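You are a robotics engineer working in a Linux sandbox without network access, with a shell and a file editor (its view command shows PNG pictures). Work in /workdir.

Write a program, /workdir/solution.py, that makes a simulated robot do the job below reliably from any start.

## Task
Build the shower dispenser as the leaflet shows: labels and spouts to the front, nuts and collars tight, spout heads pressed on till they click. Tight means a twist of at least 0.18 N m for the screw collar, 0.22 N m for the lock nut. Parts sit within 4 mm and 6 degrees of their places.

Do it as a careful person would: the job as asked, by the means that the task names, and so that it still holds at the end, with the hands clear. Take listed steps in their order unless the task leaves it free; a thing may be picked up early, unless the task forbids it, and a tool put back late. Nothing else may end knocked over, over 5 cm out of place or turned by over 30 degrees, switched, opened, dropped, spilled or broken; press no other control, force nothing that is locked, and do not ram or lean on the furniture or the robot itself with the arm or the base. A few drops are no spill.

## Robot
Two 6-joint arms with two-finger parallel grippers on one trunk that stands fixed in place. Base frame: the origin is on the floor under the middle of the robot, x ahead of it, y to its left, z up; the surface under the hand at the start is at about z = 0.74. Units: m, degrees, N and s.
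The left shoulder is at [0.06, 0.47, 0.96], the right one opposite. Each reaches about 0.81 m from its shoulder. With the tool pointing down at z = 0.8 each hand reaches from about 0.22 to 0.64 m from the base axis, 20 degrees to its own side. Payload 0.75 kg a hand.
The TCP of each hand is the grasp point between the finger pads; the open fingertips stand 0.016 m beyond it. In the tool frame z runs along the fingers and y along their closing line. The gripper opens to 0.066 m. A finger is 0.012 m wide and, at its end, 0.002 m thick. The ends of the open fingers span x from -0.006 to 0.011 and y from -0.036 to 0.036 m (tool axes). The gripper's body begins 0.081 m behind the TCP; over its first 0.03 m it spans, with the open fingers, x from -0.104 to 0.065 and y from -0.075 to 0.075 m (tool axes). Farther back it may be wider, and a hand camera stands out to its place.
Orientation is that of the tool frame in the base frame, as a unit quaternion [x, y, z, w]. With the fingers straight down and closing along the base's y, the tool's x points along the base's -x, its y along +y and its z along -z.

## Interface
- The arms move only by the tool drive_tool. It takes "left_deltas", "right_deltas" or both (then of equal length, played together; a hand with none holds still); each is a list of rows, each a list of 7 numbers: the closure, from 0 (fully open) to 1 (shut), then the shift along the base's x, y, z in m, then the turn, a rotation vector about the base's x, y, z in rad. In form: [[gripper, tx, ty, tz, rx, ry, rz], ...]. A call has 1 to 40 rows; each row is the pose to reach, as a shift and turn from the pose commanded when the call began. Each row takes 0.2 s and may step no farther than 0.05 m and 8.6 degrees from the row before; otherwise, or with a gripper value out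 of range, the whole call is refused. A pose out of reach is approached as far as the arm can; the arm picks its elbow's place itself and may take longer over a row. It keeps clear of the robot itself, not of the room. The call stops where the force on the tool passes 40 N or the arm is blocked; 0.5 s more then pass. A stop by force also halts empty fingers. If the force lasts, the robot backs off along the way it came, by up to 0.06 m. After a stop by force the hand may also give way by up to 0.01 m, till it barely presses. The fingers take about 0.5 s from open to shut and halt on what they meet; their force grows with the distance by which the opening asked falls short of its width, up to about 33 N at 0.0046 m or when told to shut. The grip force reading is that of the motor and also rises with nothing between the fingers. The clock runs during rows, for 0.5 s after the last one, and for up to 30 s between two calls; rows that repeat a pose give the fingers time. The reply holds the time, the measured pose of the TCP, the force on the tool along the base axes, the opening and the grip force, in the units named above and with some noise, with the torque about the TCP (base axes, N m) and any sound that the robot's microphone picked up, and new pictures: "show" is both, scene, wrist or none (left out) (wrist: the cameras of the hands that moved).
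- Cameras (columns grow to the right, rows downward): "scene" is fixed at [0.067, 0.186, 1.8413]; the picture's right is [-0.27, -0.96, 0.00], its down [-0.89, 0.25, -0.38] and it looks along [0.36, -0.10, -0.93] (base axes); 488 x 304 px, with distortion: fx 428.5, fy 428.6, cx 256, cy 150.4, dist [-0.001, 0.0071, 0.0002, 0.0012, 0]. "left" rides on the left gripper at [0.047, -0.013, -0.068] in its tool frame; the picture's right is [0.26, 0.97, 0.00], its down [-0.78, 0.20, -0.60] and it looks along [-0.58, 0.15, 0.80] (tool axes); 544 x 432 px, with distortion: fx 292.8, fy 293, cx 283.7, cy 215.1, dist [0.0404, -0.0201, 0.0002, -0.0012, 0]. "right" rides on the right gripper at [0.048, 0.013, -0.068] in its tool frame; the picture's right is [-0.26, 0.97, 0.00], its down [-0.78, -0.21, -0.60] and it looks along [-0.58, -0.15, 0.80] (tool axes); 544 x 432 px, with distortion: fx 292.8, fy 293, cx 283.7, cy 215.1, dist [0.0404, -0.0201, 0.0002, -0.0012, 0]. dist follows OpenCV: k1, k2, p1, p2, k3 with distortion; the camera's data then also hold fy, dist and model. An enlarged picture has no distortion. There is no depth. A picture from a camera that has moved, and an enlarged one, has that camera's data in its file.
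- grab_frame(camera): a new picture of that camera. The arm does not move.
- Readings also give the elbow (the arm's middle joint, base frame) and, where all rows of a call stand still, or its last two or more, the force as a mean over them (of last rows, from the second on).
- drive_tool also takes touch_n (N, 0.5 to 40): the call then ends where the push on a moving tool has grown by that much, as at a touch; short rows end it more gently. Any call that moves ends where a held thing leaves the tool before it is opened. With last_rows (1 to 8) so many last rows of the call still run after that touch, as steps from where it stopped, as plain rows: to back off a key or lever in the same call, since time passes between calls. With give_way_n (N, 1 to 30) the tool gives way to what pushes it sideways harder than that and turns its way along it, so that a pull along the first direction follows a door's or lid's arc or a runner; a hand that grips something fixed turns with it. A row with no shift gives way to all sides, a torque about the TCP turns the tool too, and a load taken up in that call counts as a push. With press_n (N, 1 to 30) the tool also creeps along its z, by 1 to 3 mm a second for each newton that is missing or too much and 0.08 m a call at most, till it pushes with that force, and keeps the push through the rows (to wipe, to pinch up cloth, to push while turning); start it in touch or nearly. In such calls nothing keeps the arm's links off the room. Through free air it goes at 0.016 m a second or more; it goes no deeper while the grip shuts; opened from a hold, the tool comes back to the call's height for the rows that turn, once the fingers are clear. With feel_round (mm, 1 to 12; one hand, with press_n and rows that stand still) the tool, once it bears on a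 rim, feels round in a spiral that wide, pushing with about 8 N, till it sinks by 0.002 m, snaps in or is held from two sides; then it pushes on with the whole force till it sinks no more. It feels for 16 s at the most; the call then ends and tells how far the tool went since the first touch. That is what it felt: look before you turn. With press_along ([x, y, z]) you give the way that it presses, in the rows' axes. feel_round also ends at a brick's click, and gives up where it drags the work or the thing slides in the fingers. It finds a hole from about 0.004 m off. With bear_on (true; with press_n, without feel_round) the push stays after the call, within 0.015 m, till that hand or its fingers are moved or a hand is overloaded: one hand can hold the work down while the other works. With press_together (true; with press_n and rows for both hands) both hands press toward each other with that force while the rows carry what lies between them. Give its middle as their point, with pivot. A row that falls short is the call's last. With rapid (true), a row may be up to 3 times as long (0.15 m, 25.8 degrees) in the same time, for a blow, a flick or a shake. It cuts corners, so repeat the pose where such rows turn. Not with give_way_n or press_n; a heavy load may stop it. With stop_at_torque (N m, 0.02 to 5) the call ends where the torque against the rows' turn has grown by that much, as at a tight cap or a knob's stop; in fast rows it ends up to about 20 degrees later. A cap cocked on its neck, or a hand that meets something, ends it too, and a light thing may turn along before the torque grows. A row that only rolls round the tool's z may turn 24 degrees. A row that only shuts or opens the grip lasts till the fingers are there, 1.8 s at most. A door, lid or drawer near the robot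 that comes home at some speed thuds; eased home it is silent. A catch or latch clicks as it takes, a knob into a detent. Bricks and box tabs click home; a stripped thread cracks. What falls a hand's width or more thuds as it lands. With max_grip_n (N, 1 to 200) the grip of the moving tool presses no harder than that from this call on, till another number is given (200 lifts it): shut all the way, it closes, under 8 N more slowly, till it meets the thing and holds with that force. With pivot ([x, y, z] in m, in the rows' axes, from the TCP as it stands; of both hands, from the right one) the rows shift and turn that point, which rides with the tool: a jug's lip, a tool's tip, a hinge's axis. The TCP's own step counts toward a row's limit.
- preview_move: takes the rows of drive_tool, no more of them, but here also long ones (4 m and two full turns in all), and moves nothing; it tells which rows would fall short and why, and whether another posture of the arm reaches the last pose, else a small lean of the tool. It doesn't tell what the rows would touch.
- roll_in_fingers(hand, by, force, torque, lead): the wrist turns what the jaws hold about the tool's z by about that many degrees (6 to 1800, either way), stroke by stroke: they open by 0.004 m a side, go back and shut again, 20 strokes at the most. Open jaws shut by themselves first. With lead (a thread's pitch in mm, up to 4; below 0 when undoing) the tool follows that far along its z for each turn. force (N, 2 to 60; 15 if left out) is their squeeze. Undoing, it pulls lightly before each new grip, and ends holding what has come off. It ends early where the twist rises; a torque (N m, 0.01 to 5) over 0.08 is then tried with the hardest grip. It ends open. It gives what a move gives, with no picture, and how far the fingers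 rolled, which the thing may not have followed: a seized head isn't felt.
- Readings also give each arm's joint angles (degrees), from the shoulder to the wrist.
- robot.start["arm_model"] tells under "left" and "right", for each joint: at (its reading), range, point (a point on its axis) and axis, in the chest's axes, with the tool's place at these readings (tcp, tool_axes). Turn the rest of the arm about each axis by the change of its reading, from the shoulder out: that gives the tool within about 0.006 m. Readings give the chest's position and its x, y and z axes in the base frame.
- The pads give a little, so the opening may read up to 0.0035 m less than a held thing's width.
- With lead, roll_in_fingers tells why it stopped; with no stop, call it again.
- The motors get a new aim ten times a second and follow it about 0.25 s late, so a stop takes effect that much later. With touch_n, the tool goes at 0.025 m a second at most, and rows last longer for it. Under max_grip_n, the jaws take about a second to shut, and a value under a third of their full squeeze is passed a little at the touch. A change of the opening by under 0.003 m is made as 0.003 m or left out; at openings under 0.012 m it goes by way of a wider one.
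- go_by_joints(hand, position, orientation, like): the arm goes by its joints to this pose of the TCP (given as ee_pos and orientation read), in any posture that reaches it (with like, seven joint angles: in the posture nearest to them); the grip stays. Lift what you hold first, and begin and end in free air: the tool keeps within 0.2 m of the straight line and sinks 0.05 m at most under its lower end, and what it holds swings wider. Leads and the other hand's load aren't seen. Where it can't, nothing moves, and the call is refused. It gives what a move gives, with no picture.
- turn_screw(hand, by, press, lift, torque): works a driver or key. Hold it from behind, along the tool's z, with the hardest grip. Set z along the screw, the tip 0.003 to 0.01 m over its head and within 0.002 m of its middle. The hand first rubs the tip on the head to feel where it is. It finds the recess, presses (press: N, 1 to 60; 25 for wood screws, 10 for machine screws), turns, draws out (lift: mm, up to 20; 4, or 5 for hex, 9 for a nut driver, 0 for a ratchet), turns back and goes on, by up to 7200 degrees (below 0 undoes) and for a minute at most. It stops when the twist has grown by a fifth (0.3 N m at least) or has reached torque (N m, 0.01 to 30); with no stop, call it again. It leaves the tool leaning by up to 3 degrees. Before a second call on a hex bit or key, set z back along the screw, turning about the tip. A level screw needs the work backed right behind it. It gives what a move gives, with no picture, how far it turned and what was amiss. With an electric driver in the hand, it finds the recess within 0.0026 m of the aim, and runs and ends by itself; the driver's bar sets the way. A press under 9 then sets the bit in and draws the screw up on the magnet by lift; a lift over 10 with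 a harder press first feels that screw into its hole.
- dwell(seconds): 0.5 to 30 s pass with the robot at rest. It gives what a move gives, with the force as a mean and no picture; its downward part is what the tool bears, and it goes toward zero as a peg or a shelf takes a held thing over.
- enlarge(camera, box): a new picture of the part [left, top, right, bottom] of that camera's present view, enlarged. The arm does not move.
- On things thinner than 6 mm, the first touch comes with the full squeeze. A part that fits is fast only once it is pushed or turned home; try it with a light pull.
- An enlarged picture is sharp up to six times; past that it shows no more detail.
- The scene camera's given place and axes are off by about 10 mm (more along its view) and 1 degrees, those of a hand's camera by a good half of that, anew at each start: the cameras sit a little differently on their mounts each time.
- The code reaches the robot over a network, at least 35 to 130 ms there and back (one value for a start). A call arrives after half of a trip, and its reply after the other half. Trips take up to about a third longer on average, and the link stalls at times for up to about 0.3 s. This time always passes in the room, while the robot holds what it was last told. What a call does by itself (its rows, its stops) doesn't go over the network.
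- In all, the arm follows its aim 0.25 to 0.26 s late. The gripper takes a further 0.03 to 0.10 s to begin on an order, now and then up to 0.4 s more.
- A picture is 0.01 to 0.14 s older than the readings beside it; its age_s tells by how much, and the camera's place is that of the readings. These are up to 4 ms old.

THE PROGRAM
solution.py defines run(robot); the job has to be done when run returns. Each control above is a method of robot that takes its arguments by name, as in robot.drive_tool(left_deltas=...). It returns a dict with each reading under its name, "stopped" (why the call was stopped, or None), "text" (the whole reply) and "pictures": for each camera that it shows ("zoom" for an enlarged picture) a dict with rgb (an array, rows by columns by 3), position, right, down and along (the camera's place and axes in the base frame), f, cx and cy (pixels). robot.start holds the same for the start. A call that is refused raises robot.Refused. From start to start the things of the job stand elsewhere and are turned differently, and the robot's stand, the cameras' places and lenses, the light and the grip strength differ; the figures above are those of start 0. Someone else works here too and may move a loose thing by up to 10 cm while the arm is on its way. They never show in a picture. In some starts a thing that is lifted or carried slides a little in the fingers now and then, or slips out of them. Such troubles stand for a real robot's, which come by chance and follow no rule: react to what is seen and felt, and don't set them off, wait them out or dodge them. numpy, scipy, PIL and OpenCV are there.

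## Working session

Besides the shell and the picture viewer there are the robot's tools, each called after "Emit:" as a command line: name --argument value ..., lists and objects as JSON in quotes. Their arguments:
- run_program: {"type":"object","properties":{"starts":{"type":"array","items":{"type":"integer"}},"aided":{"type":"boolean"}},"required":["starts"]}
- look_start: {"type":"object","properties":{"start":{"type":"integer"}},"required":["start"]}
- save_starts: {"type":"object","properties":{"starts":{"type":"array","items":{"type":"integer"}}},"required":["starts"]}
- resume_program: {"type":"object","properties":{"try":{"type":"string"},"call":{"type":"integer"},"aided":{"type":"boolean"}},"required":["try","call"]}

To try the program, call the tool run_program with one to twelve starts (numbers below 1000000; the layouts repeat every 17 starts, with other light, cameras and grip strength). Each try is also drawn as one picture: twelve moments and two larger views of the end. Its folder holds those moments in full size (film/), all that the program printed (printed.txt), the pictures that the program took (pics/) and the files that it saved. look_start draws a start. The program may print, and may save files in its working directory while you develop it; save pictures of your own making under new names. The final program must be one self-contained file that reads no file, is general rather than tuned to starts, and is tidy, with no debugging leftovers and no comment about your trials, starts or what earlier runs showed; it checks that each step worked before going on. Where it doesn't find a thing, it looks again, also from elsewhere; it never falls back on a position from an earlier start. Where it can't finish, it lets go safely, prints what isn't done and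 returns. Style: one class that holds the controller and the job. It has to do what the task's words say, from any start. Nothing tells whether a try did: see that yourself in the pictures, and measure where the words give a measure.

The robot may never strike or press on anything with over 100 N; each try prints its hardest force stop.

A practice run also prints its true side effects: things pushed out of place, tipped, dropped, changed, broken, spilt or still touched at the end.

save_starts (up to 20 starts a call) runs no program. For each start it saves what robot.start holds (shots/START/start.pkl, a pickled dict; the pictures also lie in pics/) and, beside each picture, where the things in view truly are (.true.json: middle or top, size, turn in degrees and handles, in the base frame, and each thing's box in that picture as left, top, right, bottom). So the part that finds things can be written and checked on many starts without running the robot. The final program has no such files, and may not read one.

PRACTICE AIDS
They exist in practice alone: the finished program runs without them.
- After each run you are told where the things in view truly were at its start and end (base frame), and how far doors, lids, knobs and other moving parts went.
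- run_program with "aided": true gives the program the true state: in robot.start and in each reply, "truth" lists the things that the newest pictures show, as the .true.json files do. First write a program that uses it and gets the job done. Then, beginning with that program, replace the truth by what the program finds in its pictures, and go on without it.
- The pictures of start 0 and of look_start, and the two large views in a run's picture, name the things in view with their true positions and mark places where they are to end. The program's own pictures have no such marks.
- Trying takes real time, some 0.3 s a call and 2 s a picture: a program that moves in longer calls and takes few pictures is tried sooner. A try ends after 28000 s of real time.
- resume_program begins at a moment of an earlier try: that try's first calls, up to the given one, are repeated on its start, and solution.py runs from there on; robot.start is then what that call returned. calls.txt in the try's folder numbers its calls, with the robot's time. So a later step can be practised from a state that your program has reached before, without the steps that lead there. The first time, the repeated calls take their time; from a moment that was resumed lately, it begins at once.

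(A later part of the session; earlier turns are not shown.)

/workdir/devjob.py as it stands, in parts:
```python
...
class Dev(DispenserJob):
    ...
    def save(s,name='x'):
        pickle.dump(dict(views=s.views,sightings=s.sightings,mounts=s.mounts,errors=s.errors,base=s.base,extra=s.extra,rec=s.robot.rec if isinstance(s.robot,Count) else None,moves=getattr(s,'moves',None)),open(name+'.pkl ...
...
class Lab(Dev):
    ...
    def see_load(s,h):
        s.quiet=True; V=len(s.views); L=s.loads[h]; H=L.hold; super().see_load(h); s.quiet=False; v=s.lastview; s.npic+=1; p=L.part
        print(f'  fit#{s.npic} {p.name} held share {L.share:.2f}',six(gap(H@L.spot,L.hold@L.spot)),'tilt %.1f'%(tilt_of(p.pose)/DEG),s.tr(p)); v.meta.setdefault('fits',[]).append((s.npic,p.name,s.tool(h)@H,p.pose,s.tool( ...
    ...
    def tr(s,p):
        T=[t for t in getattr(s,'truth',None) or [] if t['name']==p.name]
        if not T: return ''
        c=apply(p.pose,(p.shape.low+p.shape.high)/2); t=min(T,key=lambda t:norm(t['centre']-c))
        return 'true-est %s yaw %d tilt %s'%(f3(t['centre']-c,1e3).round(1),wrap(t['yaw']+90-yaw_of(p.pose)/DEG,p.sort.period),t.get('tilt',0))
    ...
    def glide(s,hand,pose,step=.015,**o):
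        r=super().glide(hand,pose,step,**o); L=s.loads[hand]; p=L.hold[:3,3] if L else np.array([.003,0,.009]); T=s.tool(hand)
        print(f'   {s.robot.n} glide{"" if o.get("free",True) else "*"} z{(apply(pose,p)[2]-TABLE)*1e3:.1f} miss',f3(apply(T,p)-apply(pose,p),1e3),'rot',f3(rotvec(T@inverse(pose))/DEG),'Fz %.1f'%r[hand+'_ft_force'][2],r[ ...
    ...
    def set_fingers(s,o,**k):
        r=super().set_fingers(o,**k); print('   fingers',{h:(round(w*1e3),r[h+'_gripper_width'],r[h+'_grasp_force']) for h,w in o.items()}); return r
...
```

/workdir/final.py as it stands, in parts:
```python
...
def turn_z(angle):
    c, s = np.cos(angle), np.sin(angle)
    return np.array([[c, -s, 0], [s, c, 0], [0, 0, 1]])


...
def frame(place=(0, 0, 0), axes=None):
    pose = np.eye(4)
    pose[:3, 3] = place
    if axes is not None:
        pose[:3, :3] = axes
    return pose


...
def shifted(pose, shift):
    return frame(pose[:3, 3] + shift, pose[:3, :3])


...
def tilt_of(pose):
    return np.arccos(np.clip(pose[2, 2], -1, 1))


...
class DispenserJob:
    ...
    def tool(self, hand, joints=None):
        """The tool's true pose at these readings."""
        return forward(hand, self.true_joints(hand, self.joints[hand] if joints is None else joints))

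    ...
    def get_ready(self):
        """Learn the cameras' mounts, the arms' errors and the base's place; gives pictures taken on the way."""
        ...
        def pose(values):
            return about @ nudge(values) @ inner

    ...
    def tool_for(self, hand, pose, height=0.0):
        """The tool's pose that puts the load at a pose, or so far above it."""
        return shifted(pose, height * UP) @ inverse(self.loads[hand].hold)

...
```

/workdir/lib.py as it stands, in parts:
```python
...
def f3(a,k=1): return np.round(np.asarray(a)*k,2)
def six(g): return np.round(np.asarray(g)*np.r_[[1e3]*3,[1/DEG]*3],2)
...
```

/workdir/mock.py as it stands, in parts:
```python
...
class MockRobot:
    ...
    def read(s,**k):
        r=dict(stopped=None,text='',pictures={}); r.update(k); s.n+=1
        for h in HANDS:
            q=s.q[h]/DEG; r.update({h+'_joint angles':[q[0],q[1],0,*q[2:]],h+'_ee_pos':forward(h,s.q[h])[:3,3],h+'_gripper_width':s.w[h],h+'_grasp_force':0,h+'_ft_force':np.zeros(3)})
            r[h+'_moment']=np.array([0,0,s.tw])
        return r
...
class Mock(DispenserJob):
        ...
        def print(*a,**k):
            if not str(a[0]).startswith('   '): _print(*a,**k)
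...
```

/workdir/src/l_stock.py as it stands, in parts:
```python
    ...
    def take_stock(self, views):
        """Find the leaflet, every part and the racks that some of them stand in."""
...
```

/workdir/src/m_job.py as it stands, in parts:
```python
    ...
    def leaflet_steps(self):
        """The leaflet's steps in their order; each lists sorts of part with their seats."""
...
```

Emit:
run_program --starts '[323,1,2,3]' --aided true

```text
start 323: the program ran to its end; ended at 615 s after 304 calls; force stops 0; side effects: none; picture: runs/058_start323/film.png
truly, at the start (base frame, m): shampoo flask middle [0.588, 0.272, 0.805], turned -104.0 degrees; shampoo sign middle [0.489, 0.234, 0.761], turned -92.0 degrees; pump insert middle [0.506, -0.152, 0.824], turned -86.0 degrees; conditioner flask middle [0.513, 0.137, 0.805], turned -35.0 degrees; conditioner sign middle [0.495, 0.374, 0.761], turned -92.0 degrees; pump insert middle [0.51, -0.212, 0.824], turned -86.0 degrees; body wash flask middle [0.433, 0.513, 0.805], turned -67.0 degrees; body wash sign middle [0.492, 0.304, 0.761], turned -92.0 degrees; pump insert middle [0.514, -0.271, 0.824], turned -86.0 degrees; locking yoke middle [0.251, 0.011, 0.754], turned -93.0 degrees; drip pan middle [0.34, 0.317, 0.749], turned -92.0 degrees; drip grid middle [0.226, 0.327, 0.754], turned -77.0 degrees; screw collar middle [0.391, -0.139, 0.749], turned -87.0 degrees; spout head middle [0.311, -0.209, 0.751], turned -127.0 degrees; screw collar middle [0.4, -0.295, 0.749], turned -59.0 degrees; spout head middle [0.278, -0.281, 0.751], turned -98.0 degrees
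truly, at the end (base frame, m): shampoo flask middle [0.588, 0.272, 0.805], turned -104.0 degrees; shampoo sign middle [0.489, 0.234, 0.761], turned -92.0 degrees; pump insert middle [0.506, -0.152, 0.824], turned -86.0 degrees; conditioner flask middle [0.513, 0.137, 0.805], turned -35.0 degrees; conditioner sign middle [0.495, 0.374, 0.761], turned -92.0 degrees; pump insert middle [0.51, -0.212, 0.824], turned -86.0 degrees; body wash flask middle [0.433, 0.513, 0.805], turned -67.0 degrees; body wash sign middle [0.492, 0.304, 0.761], turned -92.0 degrees; pump insert middle [0.514, -0.271, 0.824], turned -86.0 degrees; locking yoke middle [0.251, 0.011, 0.754], turned -93.0 degrees; drip pan middle [0.358, 0.031, 0.755], turned 90.0 degrees; drip grid middle [0.359, 0.03, 0.764], turned 90.0 degrees; screw collar middle [0.391, -0.139, 0.749], turned -87.0 degrees; spout head middle [0.311, -0.209, 0.751], turned -127.0 degrees; screw collar middle [0.4, -0.295, 0.749], turned -59.0 degrees; spout head middle [0.278, -0.281, 0.751], turned -98.0 degrees

start 1: the program ran to its end; ended at 542 s after 278 calls; force stops 0; side effects: none; picture: runs/058_start1/film.png
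truly, at the start (base frame, m): shampoo flask middle [0.362, 0.068, 0.805], turned 87.0 degrees; shampoo sign middle [0.443, 0.12, 0.761], turned -90.0 degrees; pump insert middle [0.562, -0.366, 0.824], turned -85.0 degrees; conditioner flask middle [0.548, 0.096, 0.805], turned -109.0 degrees; conditioner sign middle [0.443, 0.26, 0.761], turned -90.0 degrees; pump insert middle [0.567, -0.426, 0.824], turned -85.0 degrees; body wash flask middle [0.564, -0.112, 0.805], turned 71.0 degrees; body wash sign middle [0.443, 0.19, 0.761], turned -90.0 degrees; pump insert middle [0.572, -0.486, 0.824], turned -85.0 degrees; locking yoke middle [0.292, -0.118, 0.754], turned -88.0 degrees; drip pan middle [0.353, 0.324, 0.749], turned -99.0 degrees; drip grid middle [0.269, 0.229, 0.754], turned -98.0 degrees; screw collar middle [0.581, -0.264, 0.749], turned -66.0 degrees; spout head middle [0.333, -0.342, 0.751], turned -108.0 degrees; screw collar middle [0.437, -0.363, 0.749], turned 94.0 degrees; spout head middle [0.327, -0.427, 0.751], turned 61.0 degrees
truly, at the end (base frame, m): shampoo flask middle [0.362, 0.068, 0.805], turned 87.0 degrees; shampoo sign middle [0.443, 0.12, 0.761], turned -90.0 degrees; pump insert middle [0.562, -0.366, 0.824], turned -85.0 degrees; conditioner flask middle [0.548, 0.096, 0.805], turned -109.0 degrees; conditioner sign middle [0.443, 0.26, 0.761], turned -90.0 degrees; pump insert middle [0.567, -0.426, 0.824], turned -85.0 degrees; body wash flask middle [0.564, -0.112, 0.805], turned 71.0 degrees; body wash sign middle [0.443, 0.19, 0.761], turned -90.0 degrees; pump insert middle [0.572, -0.486, 0.824], turned -85.0 degrees; locking yoke middle [0.292, -0.118, 0.754], turned -88.0 degrees; drip pan middle [0.409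, -0.119, 0.755], turned -90.0 degrees; drip grid middle [0.409, -0.118, 0.764], turned -90.0 degrees; screw collar middle [0.581, -0.264, 0.749], turned -66.0 degrees; spout head middle [0.333, -0.342, 0.751], turned -108.0 degrees; spout head middle [0.327, -0.427, 0.751], turned 61.0 degrees; screw collar middle [0.459, -0.474, 0.749], turned -56.0 degrees

start 2: the program ran to its end; ended at 662 s after 315 calls; force stops 0; side effects: none; picture: runs/058_start2/film.png
truly, at the start (base frame, m): shampoo flask middle [0.511, 0.132, 0.805], turned 69.0 degrees; shampoo sign middle [0.368, 0.259, 0.761], turned -86.0 degrees; pump insert middle [0.484, -0.16, 0.824], turned -96.0 degrees; conditioner flask middle [0.49, 0.211, 0.805], turned 0.0 degrees; conditioner sign middle [0.359, 0.399, 0.761], turned -86.0 degrees; pump insert middle [0.478, -0.219, 0.824], turned -96.0 degrees; body wash flask middle [0.509, 0.508, 0.805], turned 140.0 degrees; body wash sign middle [0.363, 0.329, 0.761], turned -86.0 degrees; pump insert middle [0.472, -0.279, 0.824], turned -96.0 degrees; locking yoke middle [0.261, 0.012, 0.754], turned -85.0 degrees; drip pan middle [0.271, 0.281, 0.749], turned -93.0 degrees; drip grid middle [0.207, 0.352, 0.754], turned -91.0 degrees; screw collar middle [0.379, -0.209, 0.749], turned -97.0 degrees; spout head middle [0.365, -0.158, 0.751], turned -90.0 degrees; screw collar middle [0.389, -0.278, 0.749], turned -6.0 degrees; spout head middle [0.289, -0.188, 0.751], turned -92.0 degrees
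truly, at the end (base frame, m): shampoo flask middle [0.511, 0.132, 0.805], turned 69.0 degrees; shampoo sign middle [0.368, 0.259, 0.761], turned -86.0 degrees; conditioner flask middle [0.49, 0.211, 0.805], turned 0.0 degrees; conditioner sign middle [0.359, 0.399, 0.761], turned -86.0 degrees; pump insert middle [0.478, -0.219, 0.824], turned -96.0 degrees; body wash flask middle [0.509, 0.508, 0.805], turned 140.0 degrees; body wash sign middle [0.363, 0.329, 0.761], turned -86.0 degrees; locking yoke middle [0.261, 0.012, 0.754], turned -85.0 degrees; drip pan middle [0.358, 0.03, 0.755], turned 89.0 degrees; drip grid middle [0.359, 0.029, 0.764], turned -90.0 degrees; screw collar middle [0.379, -0.209, 0.749], turned -97.0 degrees; spout head middle [0.365, -0.158, 0.751], turned -90.0 degrees; screw collar middle [0.389, -0.278, 0.749], turned -6.0 degrees; spout head middle [0.289, -0.188, 0.751], turned -92.0 degrees; screw collar middle [0.443, -0.369, 0.749], turned 117.0 degrees; lock nut middle [0.235, -0.242, 0.749], turned -57.0 degrees

start 3: the program ran to its end; ended at 656 s after 349 calls; force stops 0; side effects: none; picture: runs/058_start3/film.png
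truly, at the start (base frame, m): shampoo flask middle [0.548, 0.217, 0.805], turned -81.0 degrees; shampoo sign middle [0.483, 0.18, 0.761], turned -86.0 degrees; pump insert middle [0.606, -0.324, 0.824], turned -86.0 degrees; conditioner flask middle [0.661, -0.129, 0.805], turned -84.0 degrees; conditioner sign middle [0.473, 0.319, 0.761], turned -86.0 degrees; pump insert middle [0.61, -0.384, 0.824], turned -86.0 degrees; body wash flask middle [0.637, 0.058, 0.805], turned 18.0 degrees; body wash sign middle [0.478, 0.249, 0.761], turned -86.0 degrees; pump insert middle [0.615, -0.444, 0.824], turned -86.0 degrees; locking yoke middle [0.331, -0.107, 0.754], turned -93.0 degrees; drip pan middle [0.407, 0.247, 0.749], turned -90.0 degrees; drip grid middle [0.334, 0.237, 0.754], turned -86.0 degrees; screw collar middle [0.597, -0.19, 0.749], turned -100.0 degrees; spout head middle [0.423, -0.308, 0.751], turned -94.0 degrees; screw collar middle [0.528, -0.319, 0.749], turned 123.0 degrees; spout head middle [0.473, -0.388, 0.751], turned -175.0 degrees
truly, at the end (base frame, m): shampoo flask middle [0.548, 0.217, 0.805], turned -81.0 degrees; shampoo sign middle [0.483, 0.18, 0.761], turned -86.0 degrees; pump insert middle [0.606, -0.324, 0.824], turned -86.0 degrees; conditioner flask middle [0.661, -0.129, 0.805], turned -84.0 degrees; conditioner sign middle [0.473, 0.319, 0.761], turned -86.0 degrees; pump insert middle [0.61, -0.384, 0.824], turned -86.0 degrees; body wash flask middle [0.637, 0.058, 0.805], turned 18.0 degrees; body wash sign middle [0.478, 0.249, 0.761], turned -86.0 degrees; pump insert middle [0.615, -0.444, 0.824], turned -86.0 degrees; locking yoke middle [0.331, -0.107, 0.754], turned -93.0 degrees; drip pan middle [0.457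, -0.069, 0.755], turned 90.0 degrees; drip grid middle [0.459, -0.07, 0.764], turned 90.0 degrees; screw collar middle [0.404, -0.375, 0.749], turned 150.0 degrees; spout head middle [0.423, -0.308, 0.751], turned -94.0 degrees; screw collar middle [0.528, -0.319, 0.749], turned 123.0 degrees; spout head middle [0.473, -0.388, 0.751], turned -175.0 degrees
```

```bash
cd /workdir && for d in runs/058_*; do echo == $d; awk '/^CARRY/{f=1} f' $d/log.txt | grep -E "DROPPED|FOUND|LOST|STEPDONE|Starting|Error|ONBASE|RESULT|Looking| cand" | cut -c1-260; done
```

```text
== runs/058_start1
DROPPED drip pan [3.11 5.74 0.  ] -0.8
Starting over: dropped.
 cand drip pan ['0.11/0.43', '0.00/0.22', '0.00/0.20', '0.00/0.20'] [ 402.65 -108.17  745.71] -1 0
 cand drip pan ['0.42/0.58', '0.35/0.58', '0.30/0.56', '0.25/0.52', '0.24/0.54', '0.12/0.48', '0.00/0.21', '0.00/0.19', '0.00/0.22', '0.00/0.32'] [ 405.92 -110.6   752.75] -1 1
FOUND drip pan [ 4.08  9.75  6.75  0.2  -1.28 -0.35] tilt 1 depth 0.012 true-est [ 6.3  2.6 -0.7] yaw 0 tilt 0
DROPPED drip pan [11.06  2.48  0.  ] -0.7
Starting over: dropped.
 cand drip pan ['0.14/0.56', '0.11/0.42', '0.00/0.19', '0.00/0.20', '0.00/0.20'] [ 408.52 -118.19  752.86] 0 0
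FOUND drip pan [ 6.72  2.17  6.86 -0.   -0.   -0.17] tilt 0 depth 0.012 true-est [ 6.5  0.2 -0.9] yaw 0 tilt 0
 RESULT drip pan [ 0.51  0.   -0.78  0.    0.    0.17] true-est [6.7 1.3 0.8] yaw 0 tilt 0
 ONBASE [-0.08  0.72 -0.05  0.    0.16  0.21] true-est [7.2 0.6 0. ] yaw 0 tilt 0
STEPDONE
DROPPED drip grid [-7.98  0.34  0.  ] -1.4
Starting over: dropped.
 cand drip grid ['0.16/0.65', '0.00/0.28', '0.00/0.12', '0.00/0.12'] [ 401.94 -121.19  750.62] -1 0
FOUND drip grid [ 0.15 -0.86  0.62  0.    0.   -0.27] tilt 0 depth 0.014 true-est [ 7.1  0.2 -0.6] yaw 0 tilt 0
DROPPED drip grid [-3.52  1.45  0.  ] -3.7
Starting over: dropped.
 cand drip grid ['0.15/0.60', '0.15/0.60', '0.00/0.22', '0.00/0.12', '0.00/0.12'] [ 402.63 -119.98  751.46] 0 0
FOUND drip grid [ 0.84  0.36  1.46 -0.    0.    0.03] tilt 0 depth 0.014 true-est [ 6.4 -0.  -1.5] yaw 0 tilt 0
 RESULT drip grid [ 1.33  2.24  1.09  0.    0.   -0.38] true-est [ 5.9  0.1 -1.1] yaw 0 tilt 0
STEPDONE
== runs/058_start2
DROPPED drip pan [-9.31  1.35  0.  ] 2.2
Starting over: dropped.
 cand drip pan ['0.10/0.40', '0.00/0.25', '0.00/0.23', '0.00/0.25'] [359.06  33.64 745.97] -178 0
 cand drip pan ['0.47/0.61', '0.35/0.55', '0.30/0.50', '0.26/0.53', '0.25/0.50', '0.20/0.44', '0.12/0.47', '0.00/0.29', '0.00/0.27', '0.00/0.26'] [360.64  33.07 753.1 ] 2 5
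FOUND drip pan [ 3.59 -1.92  7.1  -1.75 -4.54  1.39] tilt 5 depth 0.012 true-est [ 1.1 -5.3 -1.1] yaw -1 tilt 8
DROPPED drip pan [ 5.28 11.87  0.  ] 2.6
Starting over: dropped.
 cand drip pan ['0.15/0.59', '0.11/0.43', '0.00/0.23', '0.00/0.25', '0.00/0.25'] [360.14  42.2  752.59] 2 0
FOUND drip pan [ 3.22  7.22  6.59 -0.   -0.    1.6 ] tilt 0 depth 0.012 true-est [ 0.9 -3.2 -0.6] yaw 0 tilt 0
 RESULT drip pan [ 1.15  0.21 -0.76  0.    0.   -0.23] true-est [ 0.8 -5.2  0.8] yaw 0 tilt 0
 ONBASE [ 0.08  0.33 -0.03  0.01  0.   -0.12] true-est [ 1.9 -5.3  0. ] yaw 0 tilt 0
STEPDONE
 RESULT drip grid [   0.14   -1.43    1.13    0.      0.   -179.88] true-est [ 7.3 -7.  -1.1] yaw -1 tilt 0
DROPPED drip grid [-2.81  1.79  0.  ] 1.1
Starting over: dropped.
 cand drip grid ['0.09/0.37', '0.00/0.16', '0.00/0.19', '0.00/0.14'] [359.51  35.41 749.97] 1 0
 cand drip grid ['0.24/0.40', '0.23/0.41', '0.23/0.38', '0.20/0.41', '0.18/0.38', '0.10/0.41', '0.00/0.14', '0.00/0.16', '0.00/0.12', '0.00/0.27', '0.00/0.35', '0.00/0.33'] [351.35  38.45 764.09] 1 5
FOUND drip grid [-5.62  3.59 14.09 -0.23  5.48 -0.04] tilt 5 depth 0.012 true-est [ 2.3 -7.5 -8. ] yaw 0 tilt 27
DROPPED drip grid [2.42 2.74 0.  ] 4.3
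Starting over: dropped.
 cand drip grid ['0.15/0.59', '0.09/0.37', '0.00/0.12', '0.00/0.15', '0.00/0.19'] [354.93  35.09 749.62] 0 0
FOUND drip grid [-2.09  0.17 -0.38 -0.   -0.   -0.79] tilt 0 depth 0.014 true-est [ 1.1 -5.1  0.4] yaw 0 tilt 0
 RESULT drip grid [ 0.76  0.26  1.3   0.    0.   -0.32] true-est [ 1.2 -6.2 -1.3] yaw 0 tilt 0
STEPDONE
== runs/058_start3
Starting over: the screw collar is not where it was.
 cand screw collar ['0.44/0.72', '0.00/0.11', '0.00/0.21', '0.00/0.15'] [ 646.33 -209.38  740.14] 6 0
FOUND screw collar [ 158.08 -252.9     0.14    0.      0.    -83.62] tilt 0 depth 0.0 true-est [-1.3 -3.6 -0.3] yaw 7 tilt 0
 RESULT screw collar [ -1.16  -0.13   0.73   0.    -0.   180.  ] true-est [-1.1 -3.6 -0.9] yaw 7 tilt 0
DROPPED drip pan [-7.57  7.06  0.  ] 1.1
Starting over: dropped.
 cand drip pan ['0.13/0.53', '0.00/0.10', '0.00/0.11', '0.00/0.11'] [464.86 -63.49 746.42] -179 0
FOUND drip pan [   6.52    3.33    0.42   -0.     -0.   -179.31] tilt 0 depth 0.006 true-est [ -0.9 -13.5   5.6] yaw 0 tilt 0
DROPPED drip pan [-3.24 -3.38  0.  ] -0.5
Starting over: dropped.
 cand drip pan ['0.15/0.58', '0.12/0.49', '0.00/0.13', '0.00/0.13', '0.00/0.13'] [458.13 -63.47 746.81] 180 0
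FOUND drip pan [ -0.21   3.37   0.81   0.    -0.   179.65] tilt 0 depth 0.006 true-est [-0.1 -4.5  2.2] yaw 0 tilt 2
 RESULT drip pan [  0.08   0.08  -0.82   0.     0.   179.88] true-est [-0.4 -3.2  0.8] yaw 0 tilt 0
 ONBASE [-0.21 -0.2   0.05 -0.   -0.02  0.09] true-est [-0.1 -3.  -0. ] yaw 0 tilt 0
STEPDONE
DROPPED drip grid [-5.71  1.44  0.  ] 0.8
Starting over: dropped.
 cand drip grid ['0.14/0.54', '0.00/0.11', '0.00/0.22', '0.00/0.32'] [463.41 -65.43 750.18] -180 0
FOUND drip grid [   5.06    1.39    0.18    0.     -0.   -179.93] tilt 0 depth 0.014 true-est [-3.4 -4.6  5.8] yaw 0 tilt 26
Starting over: the fingers do not get round the drip grid.
 cand drip grid ['0.14/0.54', '0.13/0.54', '0.00/0.24', '0.00/0.26', '0.00/0.21'] [463.28 -63.72 750.55] -180 0
FOUND drip grid [   4.94    3.11    0.55   -0.     -0.   -179.98] tilt 0 depth 0.014 true-est [-3.3 -4.3  5.4] yaw 0 tilt 26
Starting over: the fingers do not get round the drip grid.
 cand drip grid ['0.15/0.59', '0.12/0.48', '0.00/0.33', '0.00/0.27', '0.00/0.21'] [467.17 -63.66 750.25] -180 0
FOUND drip grid [  8.83   3.15   0.25  -0.    -0.   179.89] tilt 0 depth 0.014 true-est [-4.2 -2.3  6.8] yaw 0 tilt 30
DROPPED drip grid [ 4.19 -1.53  0.  ] 3.1
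Starting over: dropped.
 cand drip grid ['0.16/0.63', '0.11/0.42', '0.00/0.25', '0.00/0.29', '0.00/0.20'] [455.69 -66.53 750.05] -180 0
FOUND drip grid [  -2.65    0.32    0.05    0.      0.   -179.8 ] tilt 0 depth 0.014 true-est [ 0.3 -3.5 -0. ] yaw 0 tilt 0
 RESULT drip grid [  1.05   0.21   0.66   0.     0.   179.53] true-est [-0.4 -3.4 -0.7] yaw 0 tilt 0
STEPDONE
== runs/058_start323
DROPPED drip pan [-2.64 -1.    0.  ] 2.5
Starting over: dropped.
 cand drip pan ['0.11/0.43', '0.00/0.23', '0.00/0.24', '0.00/0.23'] [357.7   29.41 746.31] 180 0
 cand drip pan ['0.31/0.53', '0.30/0.48', '0.23/0.47', '0.22/0.46', '0.27/0.36', '0.22/0.43', '0.11/0.45', '0.00/0.22', '0.00/0.19', '0.00/0.23'] [356.9   29.17 750.23] 1 1
FOUND drip pan [ 2.7  -0.71  4.23 -0.4   0.96  1.28] tilt 1 depth 0.012 true-est [4.  3.8 1.8] yaw 0 tilt 0
DROPPED drip pan [ 7.07 -2.41  0.  ] -2.7
Starting over: dropped.
 cand drip pan ['0.12/0.48', '0.11/0.44', '0.00/0.28', '0.00/0.28', '0.00/0.28'] [357.94  29.41 746.37] -1 0
 cand drip pan ['0.40/0.52', '0.35/0.56', '0.28/0.51', '0.23/0.49', '0.22/0.44', '0.18/0.41', '0.13/0.52', '0.13/0.51', '0.00/0.25', '0.00/0.26', '0.00/0.25'] [357.82  28.86 752.13] -2 1
FOUND drip pan [ 3.62 -1.01  6.13 -0.18 -0.87 -1.  ] tilt 1 depth 0.012 true-est [ 4.3  1.1 -3.1] yaw 0 tilt 8
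 RESULT drip pan [ 0.92  0.22 -1.11  0.    0.   -0.04] true-est [3.9 0.9 1.1] yaw 0 tilt 0
 ONBASE [ 0.5   0.03  0.01  0.   -0.08 -0.07] true-est [ 4.3  1.1 -0. ] yaw 0 tilt 0
STEPDONE
DROPPED drip grid [ 1.48 -0.26  0.  ] 3.5
Starting over: dropped.
 cand drip grid ['0.15/0.61', '0.00/0.12', '0.00/0.10', '0.00/0.09'] [351.44  32.86 748.97] 180 0
FOUND drip grid [  -2.79    2.93   -1.03    0.     -0.   -179.5 ] tilt 0 depth 0.014 true-est [4.6 0.1 1. ] yaw 1 tilt 0
DROPPED drip grid [-7.45  7.98  0.  ] 3.0
Starting over: dropped.
 cand drip grid ['0.13/0.54', '0.13/0.51', '0.00/0.10', '0.00/0.10', '0.00/0.10'] [353.65  22.13 751.25] 178 0
FOUND drip grid [ -0.48  -7.79   1.25   0.     0.   178.73] tilt 0 depth 0.014 true-est [4.4 0.9 5.8] yaw 0 tilt 4
 RESULT drip grid [   1.52    3.47    0.55    0.      0.   -179.79] true-est [ 4.2 -0.4 -0.6] yaw 0 tilt 0
 RESULT drip grid [  0.32   0.84   0.56   0.     0.   179.56] true-est [ 4.5 -0.8 -0.6] yaw 1 tilt 0
STEPDONE
```

```bash
cd /workdir && cat > solution.py <<'E'
exec(open('/workdir/devjob.py').read())
import traceback
class T(Lab):
    def insert(s,hand,pose,depth,short,*a):
        L=s.loads[hand]; p=L.part; k=p.name.split()[-1]
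        if s.left.get(k,0) and not getattr(p,'drops',0) and not a and any(s.place is seat for st in s.steps for _,seat in st):
            p.drops=1; s.left[k]-=1; r=np.random.default_rng(); s.see_load(hand)
            an=r.uniform(0,6.28); off=np.array([np.cos(an),np.sin(an),0])*r.uniform(3,9 if k!='yoke' else 5)*MM; yaw=r.normal()*(2 if k!='yoke' else .7)*DEG
            s.glide(hand,s.tool_for(hand,pose@frame(off,turn_z(yaw)),depth+6*MM),6*MM)
            s.set_fingers({hand:min(.066,L.way.width+.014)}); s.glide(hand,shifted(s.tool(hand),.012*UP)); s.loads[hand]=None
            p.pose=shifted(pose,depth*UP); print('DROPPED',p.name,f3(off,1e3),round(yaw/DEG,1)); raise RuntimeError('dropped')
        return super().insert(hand,pose,depth,short,*a)
    def find_again(s,p,places):
        try: super().find_again(p,places); print('FOUND',p.name,six(gap(places[-1].pose,p.pose)),'tilt',round(tilt_of(p.pose)/DEG),'depth',p.depth,s.tr(p))
        except RuntimeError as e:
            print('LOST',p.name,f3(s.base[:3,3],1e3),[(t['centre'],t['yaw'],t.get('tilt',0)) for t in s.truth if t['name']==p.name]); s.unknown=[]; raise
    def do_step(s,step):
        while not all(seat.filled for _,seat in step):
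            try: super().do_step(step)
            except RuntimeError as e:
                sort,seat=next(x for x in step if not x[1].filled); seat.filled=True; print('SKIPPED',sort.name,e)
                if 'flask' in sort.name or 'yoke' in sort.name: raise
def run(robot):
    j=T(robot); j.left=dict(sign=1,flask=1,yoke=1,nut=1,collar=1,head=2)
    try:
        j.take_stock(j.get_ready()); j.steps=j.leaflet_steps()
        for st in j.steps: j.do_step(st); print('STEPDONE')
    except Exception: print(traceback.format_exc())
    finally: j.save()
E
```

```text
(no output)
```

Emit:
run_program --starts '[0,5,7]' --aided true

```text
start 0: the program ran to its end; ended at 853 s after 380 calls; force stops 0; side effects: none; picture: runs/059_start0/film.png
truly, at the start (base frame, m): shampoo flask middle [0.588, 0.272, 0.805], turned -104.0 degrees; shampoo sign middle [0.489, 0.234, 0.761], turned -92.0 degrees; pump insert middle [0.506, -0.152, 0.824], turned -86.0 degrees; conditioner flask middle [0.513, 0.137, 0.805], turned -35.0 degrees; conditioner sign middle [0.495, 0.374, 0.761], turned -92.0 degrees; pump insert middle [0.51, -0.212, 0.824], turned -86.0 degrees; body wash flask middle [0.433, 0.513, 0.805], turned -67.0 degrees; body wash sign middle [0.492, 0.304, 0.761], turned -92.0 degrees; pump insert middle [0.514, -0.271, 0.824], turned -86.0 degrees; locking yoke middle [0.251, 0.011, 0.754], turned -93.0 degrees; drip pan middle [0.34, 0.317, 0.749], turned -92.0 degrees; drip grid middle [0.226, 0.327, 0.754], turned -77.0 degrees; screw collar middle [0.391, -0.139, 0.749], turned -87.0 degrees; spout head middle [0.311, -0.209, 0.751], turned -127.0 degrees; screw collar middle [0.4, -0.295, 0.749], turned -59.0 degrees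; spout head middle [0.278, -0.281, 0.751], turned -98.0 degrees
truly, at the end (base frame, m): shampoo flask middle [0.588, 0.272, 0.805], turned -104.0 degrees; shampoo sign middle [0.397, 0.102, 0.779], turned -90.0 degrees; pump insert middle [0.506, -0.152, 0.824], turned -86.0 degrees; conditioner flask middle [0.513, 0.137, 0.805], turned -35.0 degrees; conditioner sign middle [0.396, 0.029, 0.779], turned -90.0 degrees; pump insert middle [0.51, -0.212, 0.824], turned -86.0 degrees; body wash flask middle [0.433, 0.014, 0.8], turned 21.0 degrees; body wash sign middle [0.403, -0.042, 0.793], turned -90.0 degrees; pump insert middle [0.514, -0.271, 0.824], turned -86.0 degrees; locking yoke middle [0.251, 0.011, 0.754], turned -93.0 degrees; drip pan middle [0.358, 0.029, 0.755], turned 90.0 degrees; drip grid middle [0.36, 0.029, 0.764], turned 90.0 degrees; screw collar middle [0.391, -0.139, 0.749], turned -87.0 degrees; spout head middle [0.311, -0.209, 0.751], turned -127.0 degrees; screw collar middle [0.4, -0.295, 0.749], turned -59.0 degrees; spout head middle [0.278, -0.281, 0.751], turned -98.0 degrees

start 5: the program ran to its end; ended at 852 s after 360 calls; force stops 0; side effects: none; picture: runs/059_start5/film.png
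truly, at the start (base frame, m): shampoo flask middle [0.735, 0.363, 0.805], turned -177.0 degrees; shampoo sign middle [0.45, 0.185, 0.761], turned -82.0 degrees; pump insert middle [0.642, -0.287, 0.824], turned -109.0 degrees; conditioner flask middle [0.668, 0.256, 0.805], turned -14.0 degrees; conditioner sign middle [0.43, 0.324, 0.761], turned -82.0 degrees; pump insert middle [0.623, -0.343, 0.824], turned -109.0 degrees; body wash flask middle [0.558, 0.185, 0.805], turned 39.0 degrees; body wash sign middle [0.44, 0.254, 0.761], turned -82.0 degrees; pump insert middle [0.603, -0.4, 0.824], turned -109.0 degrees; locking yoke middle [0.32, 0.003, 0.754], turned -94.0 degrees; drip pan middle [0.329, 0.292, 0.749], turned -95.0 degrees; drip grid middle [0.244, 0.226, 0.754], turned -89.0 degrees; screw collar middle [0.483, -0.215, 0.749], turned -91.0 degrees; spout head middle [0.41, -0.196, 0.751], turned 110.0 degrees; screw collar middle [0.502, -0.278, 0.749], turned -101.0 degrees; spout head middle [0.396, -0.266, 0.751], turned 134.0 degrees
truly, at the end (base frame, m): shampoo sign middle [0.446, 0.052, 0.779], turned -90.0 degrees; conditioner flask middle [0.668, 0.256, 0.805], turned -14.0 degrees; conditioner sign middle [0.446, -0.021, 0.779], turned 90.0 degrees; pump insert middle [0.623, -0.343, 0.824], turned -109.0 degrees; body wash flask middle [0.44, -0.093, 0.8], turned -88.0 degrees; body wash sign middle [0.417, -0.091, 0.765], turned -97.0 degrees; pump insert middle [0.603, -0.4, 0.824], turned -109.0 degrees; locking yoke middle [0.32, 0.003, 0.754], turned -94.0 degrees; drip pan middle [0.409, -0.021, 0.755], turned 90.0 degrees; drip grid middle [0.409, -0.022, 0.764], turned 90.0 degrees; screw collar middle [0.483, -0.215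, 0.749], turned -91.0 degrees; spout head middle [0.41, -0.196, 0.751], turned 110.0 degrees; screw collar middle [0.502, -0.278, 0.749], turned -101.0 degrees; spout head middle [0.396, -0.266, 0.751], turned 134.0 degrees; screw collar middle [0.486, -0.348, 0.749], turned -55.0 degrees; spout head middle [0.336, -0.362, 0.751], turned -34.0 degrees

start 7: the program ran to its end; ended at 4913 s after 2006 calls; force stops 1, the hardest at 40 N; side effects: dp head2 on the floor; picture: runs/059_start7/film.png
truly, at the start (base frame, m): shampoo flask middle [0.626, 0.482, 0.805], turned 87.0 degrees; shampoo sign middle [0.464, 0.248, 0.761], turned -78.0 degrees; pump insert middle [0.583, -0.313, 0.824], turned -104.0 degrees; conditioner flask middle [0.556, 0.174, 0.805], turned 160.0 degrees; conditioner sign middle [0.435, 0.385, 0.761], turned -78.0 degrees; pump insert middle [0.568, -0.371, 0.824], turned -104.0 degrees; body wash flask middle [0.616, 0.283, 0.805], turned 155.0 degrees; body wash sign middle [0.45, 0.316, 0.761], turned -78.0 degrees; pump insert middle [0.554, -0.429, 0.824], turned -104.0 degrees; locking yoke middle [0.292, -0.023, 0.754], turned -105.0 degrees; drip pan middle [0.353, 0.271, 0.749], turned -89.0 degrees; drip grid middle [0.284, 0.327, 0.754], turned -89.0 degrees; screw collar middle [0.539, -0.185, 0.749], turned -119.0 degrees; spout head middle [0.455, -0.209, 0.751], turned 73.0 degrees; screw collar middle [0.458, -0.314, 0.749], turned -127.0 degrees; spout head middle [0.364, -0.246, 0.751], turned 163.0 degrees
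truly, at the end (base frame, m): shampoo flask middle [0.488, 0.052, 0.811], turned -92.0 degrees; shampoo sign middle [0.447, 0.052, 0.779], turned -90.0 degrees; conditioner flask middle [0.489, -0.02, 0.811], turned -90.0 degrees; conditioner sign middle [0.445, -0.02, 0.779], turned -90.0 degrees; pump insert middle [0.488, 0.052, 0.835], turned -92.0 degrees; body wash flask middle [0.489, -0.093, 0.811], turned -90.0 degrees; body wash sign middle [0.453, -0.088, 0.79], turned -90.0 degrees; pump insert middle [0.595, -0.354, 0.824], turned -135.0 degrees; locking yoke middle [0.488, -0.021, 0.854], turned -91.0 degrees; drip pan middle [0.409, -0.021, 0.755], turned 90.0 degrees; drip grid middle [0.411, -0.022, 0.764], turned 90.0 degrees; screw collar middle [0.489, -0.093, 0.874], turned -115.0 degrees; spout head middle [0.393, -0.393, 0.751], turned 13.0 degrees; screw collar middle [0.488, 0.052, 0.873], turned 61.0 degrees; spout head middle [0.472, -0.02, 0.91], turned -90.0 degrees; screw collar middle [0.489, -0.02, 0.873], turned -59.0 degrees
```

```bash
cd /workdir && for d in runs/059_*; do echo == $d; awk '/^CARRY/{f=1} f' $d/log.txt | grep -E "DROPPED|FOUND|LOST|SKIPPED|Starting over: [^d]|Error|Looking| cand" | sed -e "s/'0.00\/0.[0-9]*',* *//g" -e "s/'//g" -e 's/  */ /g' | cut -c1-200 | uniq | head -60; done
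```

```text
== runs/059_start0
DROPPED body wash sign [ 2.89 -1.13 0. ] 0.9
 cand body wash sign [0.12/0.47, ] [393.88 -42.86 762.29] -1 0
 cand body wash sign [0.11/0.45, ] [390.44 -42.91 763.08] 2 0
FOUND body wash sign [ 5.37 0.1 1.21 0. -0. 1.13] tilt 0 depth 0.014 true-est [ 3.6 0.6 12.8] yaw 0 tilt 0
DROPPED body wash flask [-1.63 -4.5 0. ] -3.8
 cand body wash flask [] [435.99 -42.1 746.19] -3 0
 cand body wash flask [0.06/0.44, ] [357.3 13.41 765.09] 107 90
 cand body wash flask [0.06/0.40, ] [357.45 21.65 765.05] 111 90
 cand body wash flask [0.07/0.46, ] [352.18 10.92 764.14] 88 90
 cand body wash flask [] [435.74 -42.93 745.97] -2 0
 cand body wash flask [] [436.11 -42.32 746.02] -3 0
 cand body wash flask [] [436.23 -42.32 746.2 ] -3 0
Looking on: there is no place to look from.
 cand body wash flask [] [436.23 -42.32 746.2 ] -3 0
LOST body wash flask [433.88 28.83 740. ] [([0.433, 0.014, 0.8], 21.0, 90)]
SKIPPED body wash flask the body wash flask was not found
 p.pose=shifted(pose,depth*UP); print(DROPPED,p.name,f3(off,1e3),round(yaw/DEG,1)); raise RuntimeError(dropped)
RuntimeError: dropped
 try: super().find_again(p,places); print(FOUND,p.name,six(gap(places[-1].pose,p.pose)),tilt,round(tilt_of(p.pose)/DEG),depth,p.depth,s.tr(p))
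 raise RuntimeError("the %s was not found" % part.name)
RuntimeError: the body wash flask was not found
== runs/059_start5
DROPPED body wash sign [4.07 7.79 0. ] -1.1
 cand body wash sign [0.14/0.57, ] [446.9 -82.71 761.75] -1 0
FOUND body wash sign [ 8.29 7.16 0.24 -0. -0. -2.11] tilt 0 depth 0.014 true-est [-4.1 -0.1 13.8] yaw 0 tilt 0
DROPPED body wash flask [6.28 1.38 0. ] -1.6
 cand body wash flask [0.05/0.37, ] [400.86 -31.76 763.92] -32 90
 cand body wash flask [] [487.22 -89.64 745.76] 1 0
 cand body wash flask [] [486.93 -93.36 745.84] -1 0
 cand body wash flask [] [482.92 -92.09 745.86] 2 0
 cand body wash flask [] [482.96 -91.97 745.93] 3 0
 cand body wash flask [] [483.1 -92.3 745.85] 2 0
LOST body wash flask [488.54 -18.95 740. ] [([0.44, -0.093, 0.8], -88.0, 90)]
SKIPPED body wash flask the body wash flask was not found
 p.pose=shifted(pose,depth*UP); print(DROPPED,p.name,f3(off,1e3),round(yaw/DEG,1)); raise RuntimeError(dropped)
RuntimeError: dropped
 try: super().find_again(p,places); print(FOUND,p.name,six(gap(places[-1].pose,p.pose)),tilt,round(tilt_of(p.pose)/DEG),depth,p.depth,s.tr(p))
 raise RuntimeError("the %s was not found" % part.name)
RuntimeError: the body wash flask was not found
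== runs/059_start7
Starting over: the drip pan is not where it was.
 cand drip pan [0.28/0.62, 0.20/0.49, 0.14/0.41, ] [385.34 330.54 739.16] 6 0
FOUND drip pan [-20.7 347.69 -6.84 0. 0. 5.08] tilt 0 depth 0.0 true-est [-0.3 -1.5 0.8] yaw 0 tilt 0
DROPPED body wash sign [-6.87 4.04 0. ] -0.0
 cand body wash sign [0.09/0.38, ] [443.31 -88.51 761.92] 0 0
 cand body wash sign [0.09/0.37, ] [443. -88.2 761.86] 1 0
 cand body wash sign [0.09/0.38, ] [443.6 -88.81 763.63] 1 0
FOUND body wash sign [ 2.04 19.16 22.67 90. 0.07 0.07] tilt 90 depth 0.014 true-est [-9.8 -0.7 8.3] yaw 0 tilt 0
Looking again: no grasp is found.
 cand body wash sign [] [332.64 -17.28 744. ] -12 0
 cand body wash sign [] [328.64 -23.28 744. ] -12 0
 cand body wash sign [] [308.64 -73.28 744. ] -12 0
 cand body wash sign [] [310.64 -83.28 744. ] -12 0
 cand body wash sign [] [308.64 -85.28 744. ] -12 0
 cand body wash sign [] [ 222. -186. 744.] -1 0
 cand body wash sign [] [ 210. -114. 744.] -1 0
 cand body wash sign [] [212. 68. 744.] -1 0
Looking on: there is no place to look from.
 cand body wash sign [] [212. 68. 744.] -1 0
 cand body wash sign [] [214. 94. 744.] -1 0
LOST body wash sign [490.01 -16. 740. ] [([0.441, -0.087, 0.793], -90.0, 0)]
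SKIPPED body wash sign the body wash sign was not found
DROPPED body wash flask [5.17 3.99 0. ] 3.2
 cand body wash flask [0.16/0.63, 0.09/0.49, ] [490.13 -87.54 746.16] 0 0
FOUND body wash flask [-0.68 0.46 0.16 -0. 0. -0.74] tilt 0 depth 0.03 true-est [-2.1 -4.5 -0.7] yaw 0 tilt 0
Starting over: the right arm was stopped on its way.
 cand locking yoke [0.31/0.77, ] [320.88 -40.72 739.58] 1 0
FOUND locking yoke [-169.39 -22.83 -112.72 -0. -0. 0.74] tilt 0 depth 0.0 true-est [-1.9 -3.3 0.4] yaw 0 tilt 0
Starting over: the fingers do not get round the screw collar.
 cand screw collar [0.14/0.57, ] [ 542.59 -180.21 739.48] 6 0
FOUND screw collar [229.62 -40.28 -0.52 0. 0. -56.53] tilt 0 depth 0.0 true-est [-3.6 -4.8 0.4] yaw -4 tilt 0
Starting over: the fingers do not get round the screw collar.
 cand screw collar [] [ 543.57 -180.68 739.52] 6 0
 cand screw collar [] [ 543.26 -179.96 739.56] 6 0
 cand screw collar [] [ 543.25 -179.96 739.56] 6 0
 cand screw collar [0.10/0.38, 0.06/0.38, ] [ 543.06 -179.74 738.95] 6 0
Looking on: there is no place to look from.
 cand screw collar [0.10/0.38, 0.06/0.38, ] [ 543.06 -179.74 738.95] 6 0
FOUND screw collar [203.98 -37.15 -1.05 0. 0. -45.35] tilt 0 depth 0.0 true-est [-4.1 -5.3 0.9] yaw -4 tilt 0
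Starting over: the fingers do not get round the screw collar.
 cand screw collar [0.18/0.54, 0.14/0.55, ] [ 543.41 -179.98 739.74] 6 0
FOUND screw collar [244.34 -31.96 -0.26 -0. 0. -44.44] tilt 0 depth 0.0 true-est [-4.4 -5. 0.1] yaw -4 tilt 0
Starting over: the fingers do not get round the screw collar.
 cand screw collar [0.14/0.50, 0.13/0.51, ] [ 542.47 -180.11 739.84] -7 0
FOUND screw collar [237.75 88.54 -0.16 -0. -0. -37.77] tilt 0 depth 0.0 true-est [-3.5 -4.9 0. ] yaw -6 tilt 0
DROPPED locking yoke [-1.87 3.48 0. ] 1.7
 cand locking yoke [] [487.37 -13.83 852.85] 2 0
 cand locking yoke [0.45/0.72, 0.41/0.72, 0.31/0.71, 0.31/0.57, 0.29/0.58, 0.16/0.40, ] [487.43 15.41 876.04] 2 2
FOUND locking yoke [-2.23 31.43 23.74 -0.11 -1.84 1.19] tilt 2 depth 0.012 true-est [-1.4 -4.4 1. ] yaw 0 tilt 0
DROPPED lock nut [-0.15 5. 0. ] -1.0
 cand lock nut [] [486.58 115.12 856.99] -157 0
 cand lock nut [0.01/0.40, ] [486.19 58.65 856.3 ] -8 6
 cand lock nut [] [492.99 109.89 860.13] -157 0
 cand lock nut [0.01/0.38, ] [487.62 59.05 856.52] -7 2
 cand lock nut [] [493.63 109.78 857.72] -157 0
 cand lock nut [] [484.5 115.2 861.7] -157 0
 cand lock nut [] [487.78 115.01 859.17] -157 0
LOST lock nut [490.01 -16. 740. ] []
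SKIPPED lock nut the lock nut was not found
Starting over: the pump insert is not where it was.
```

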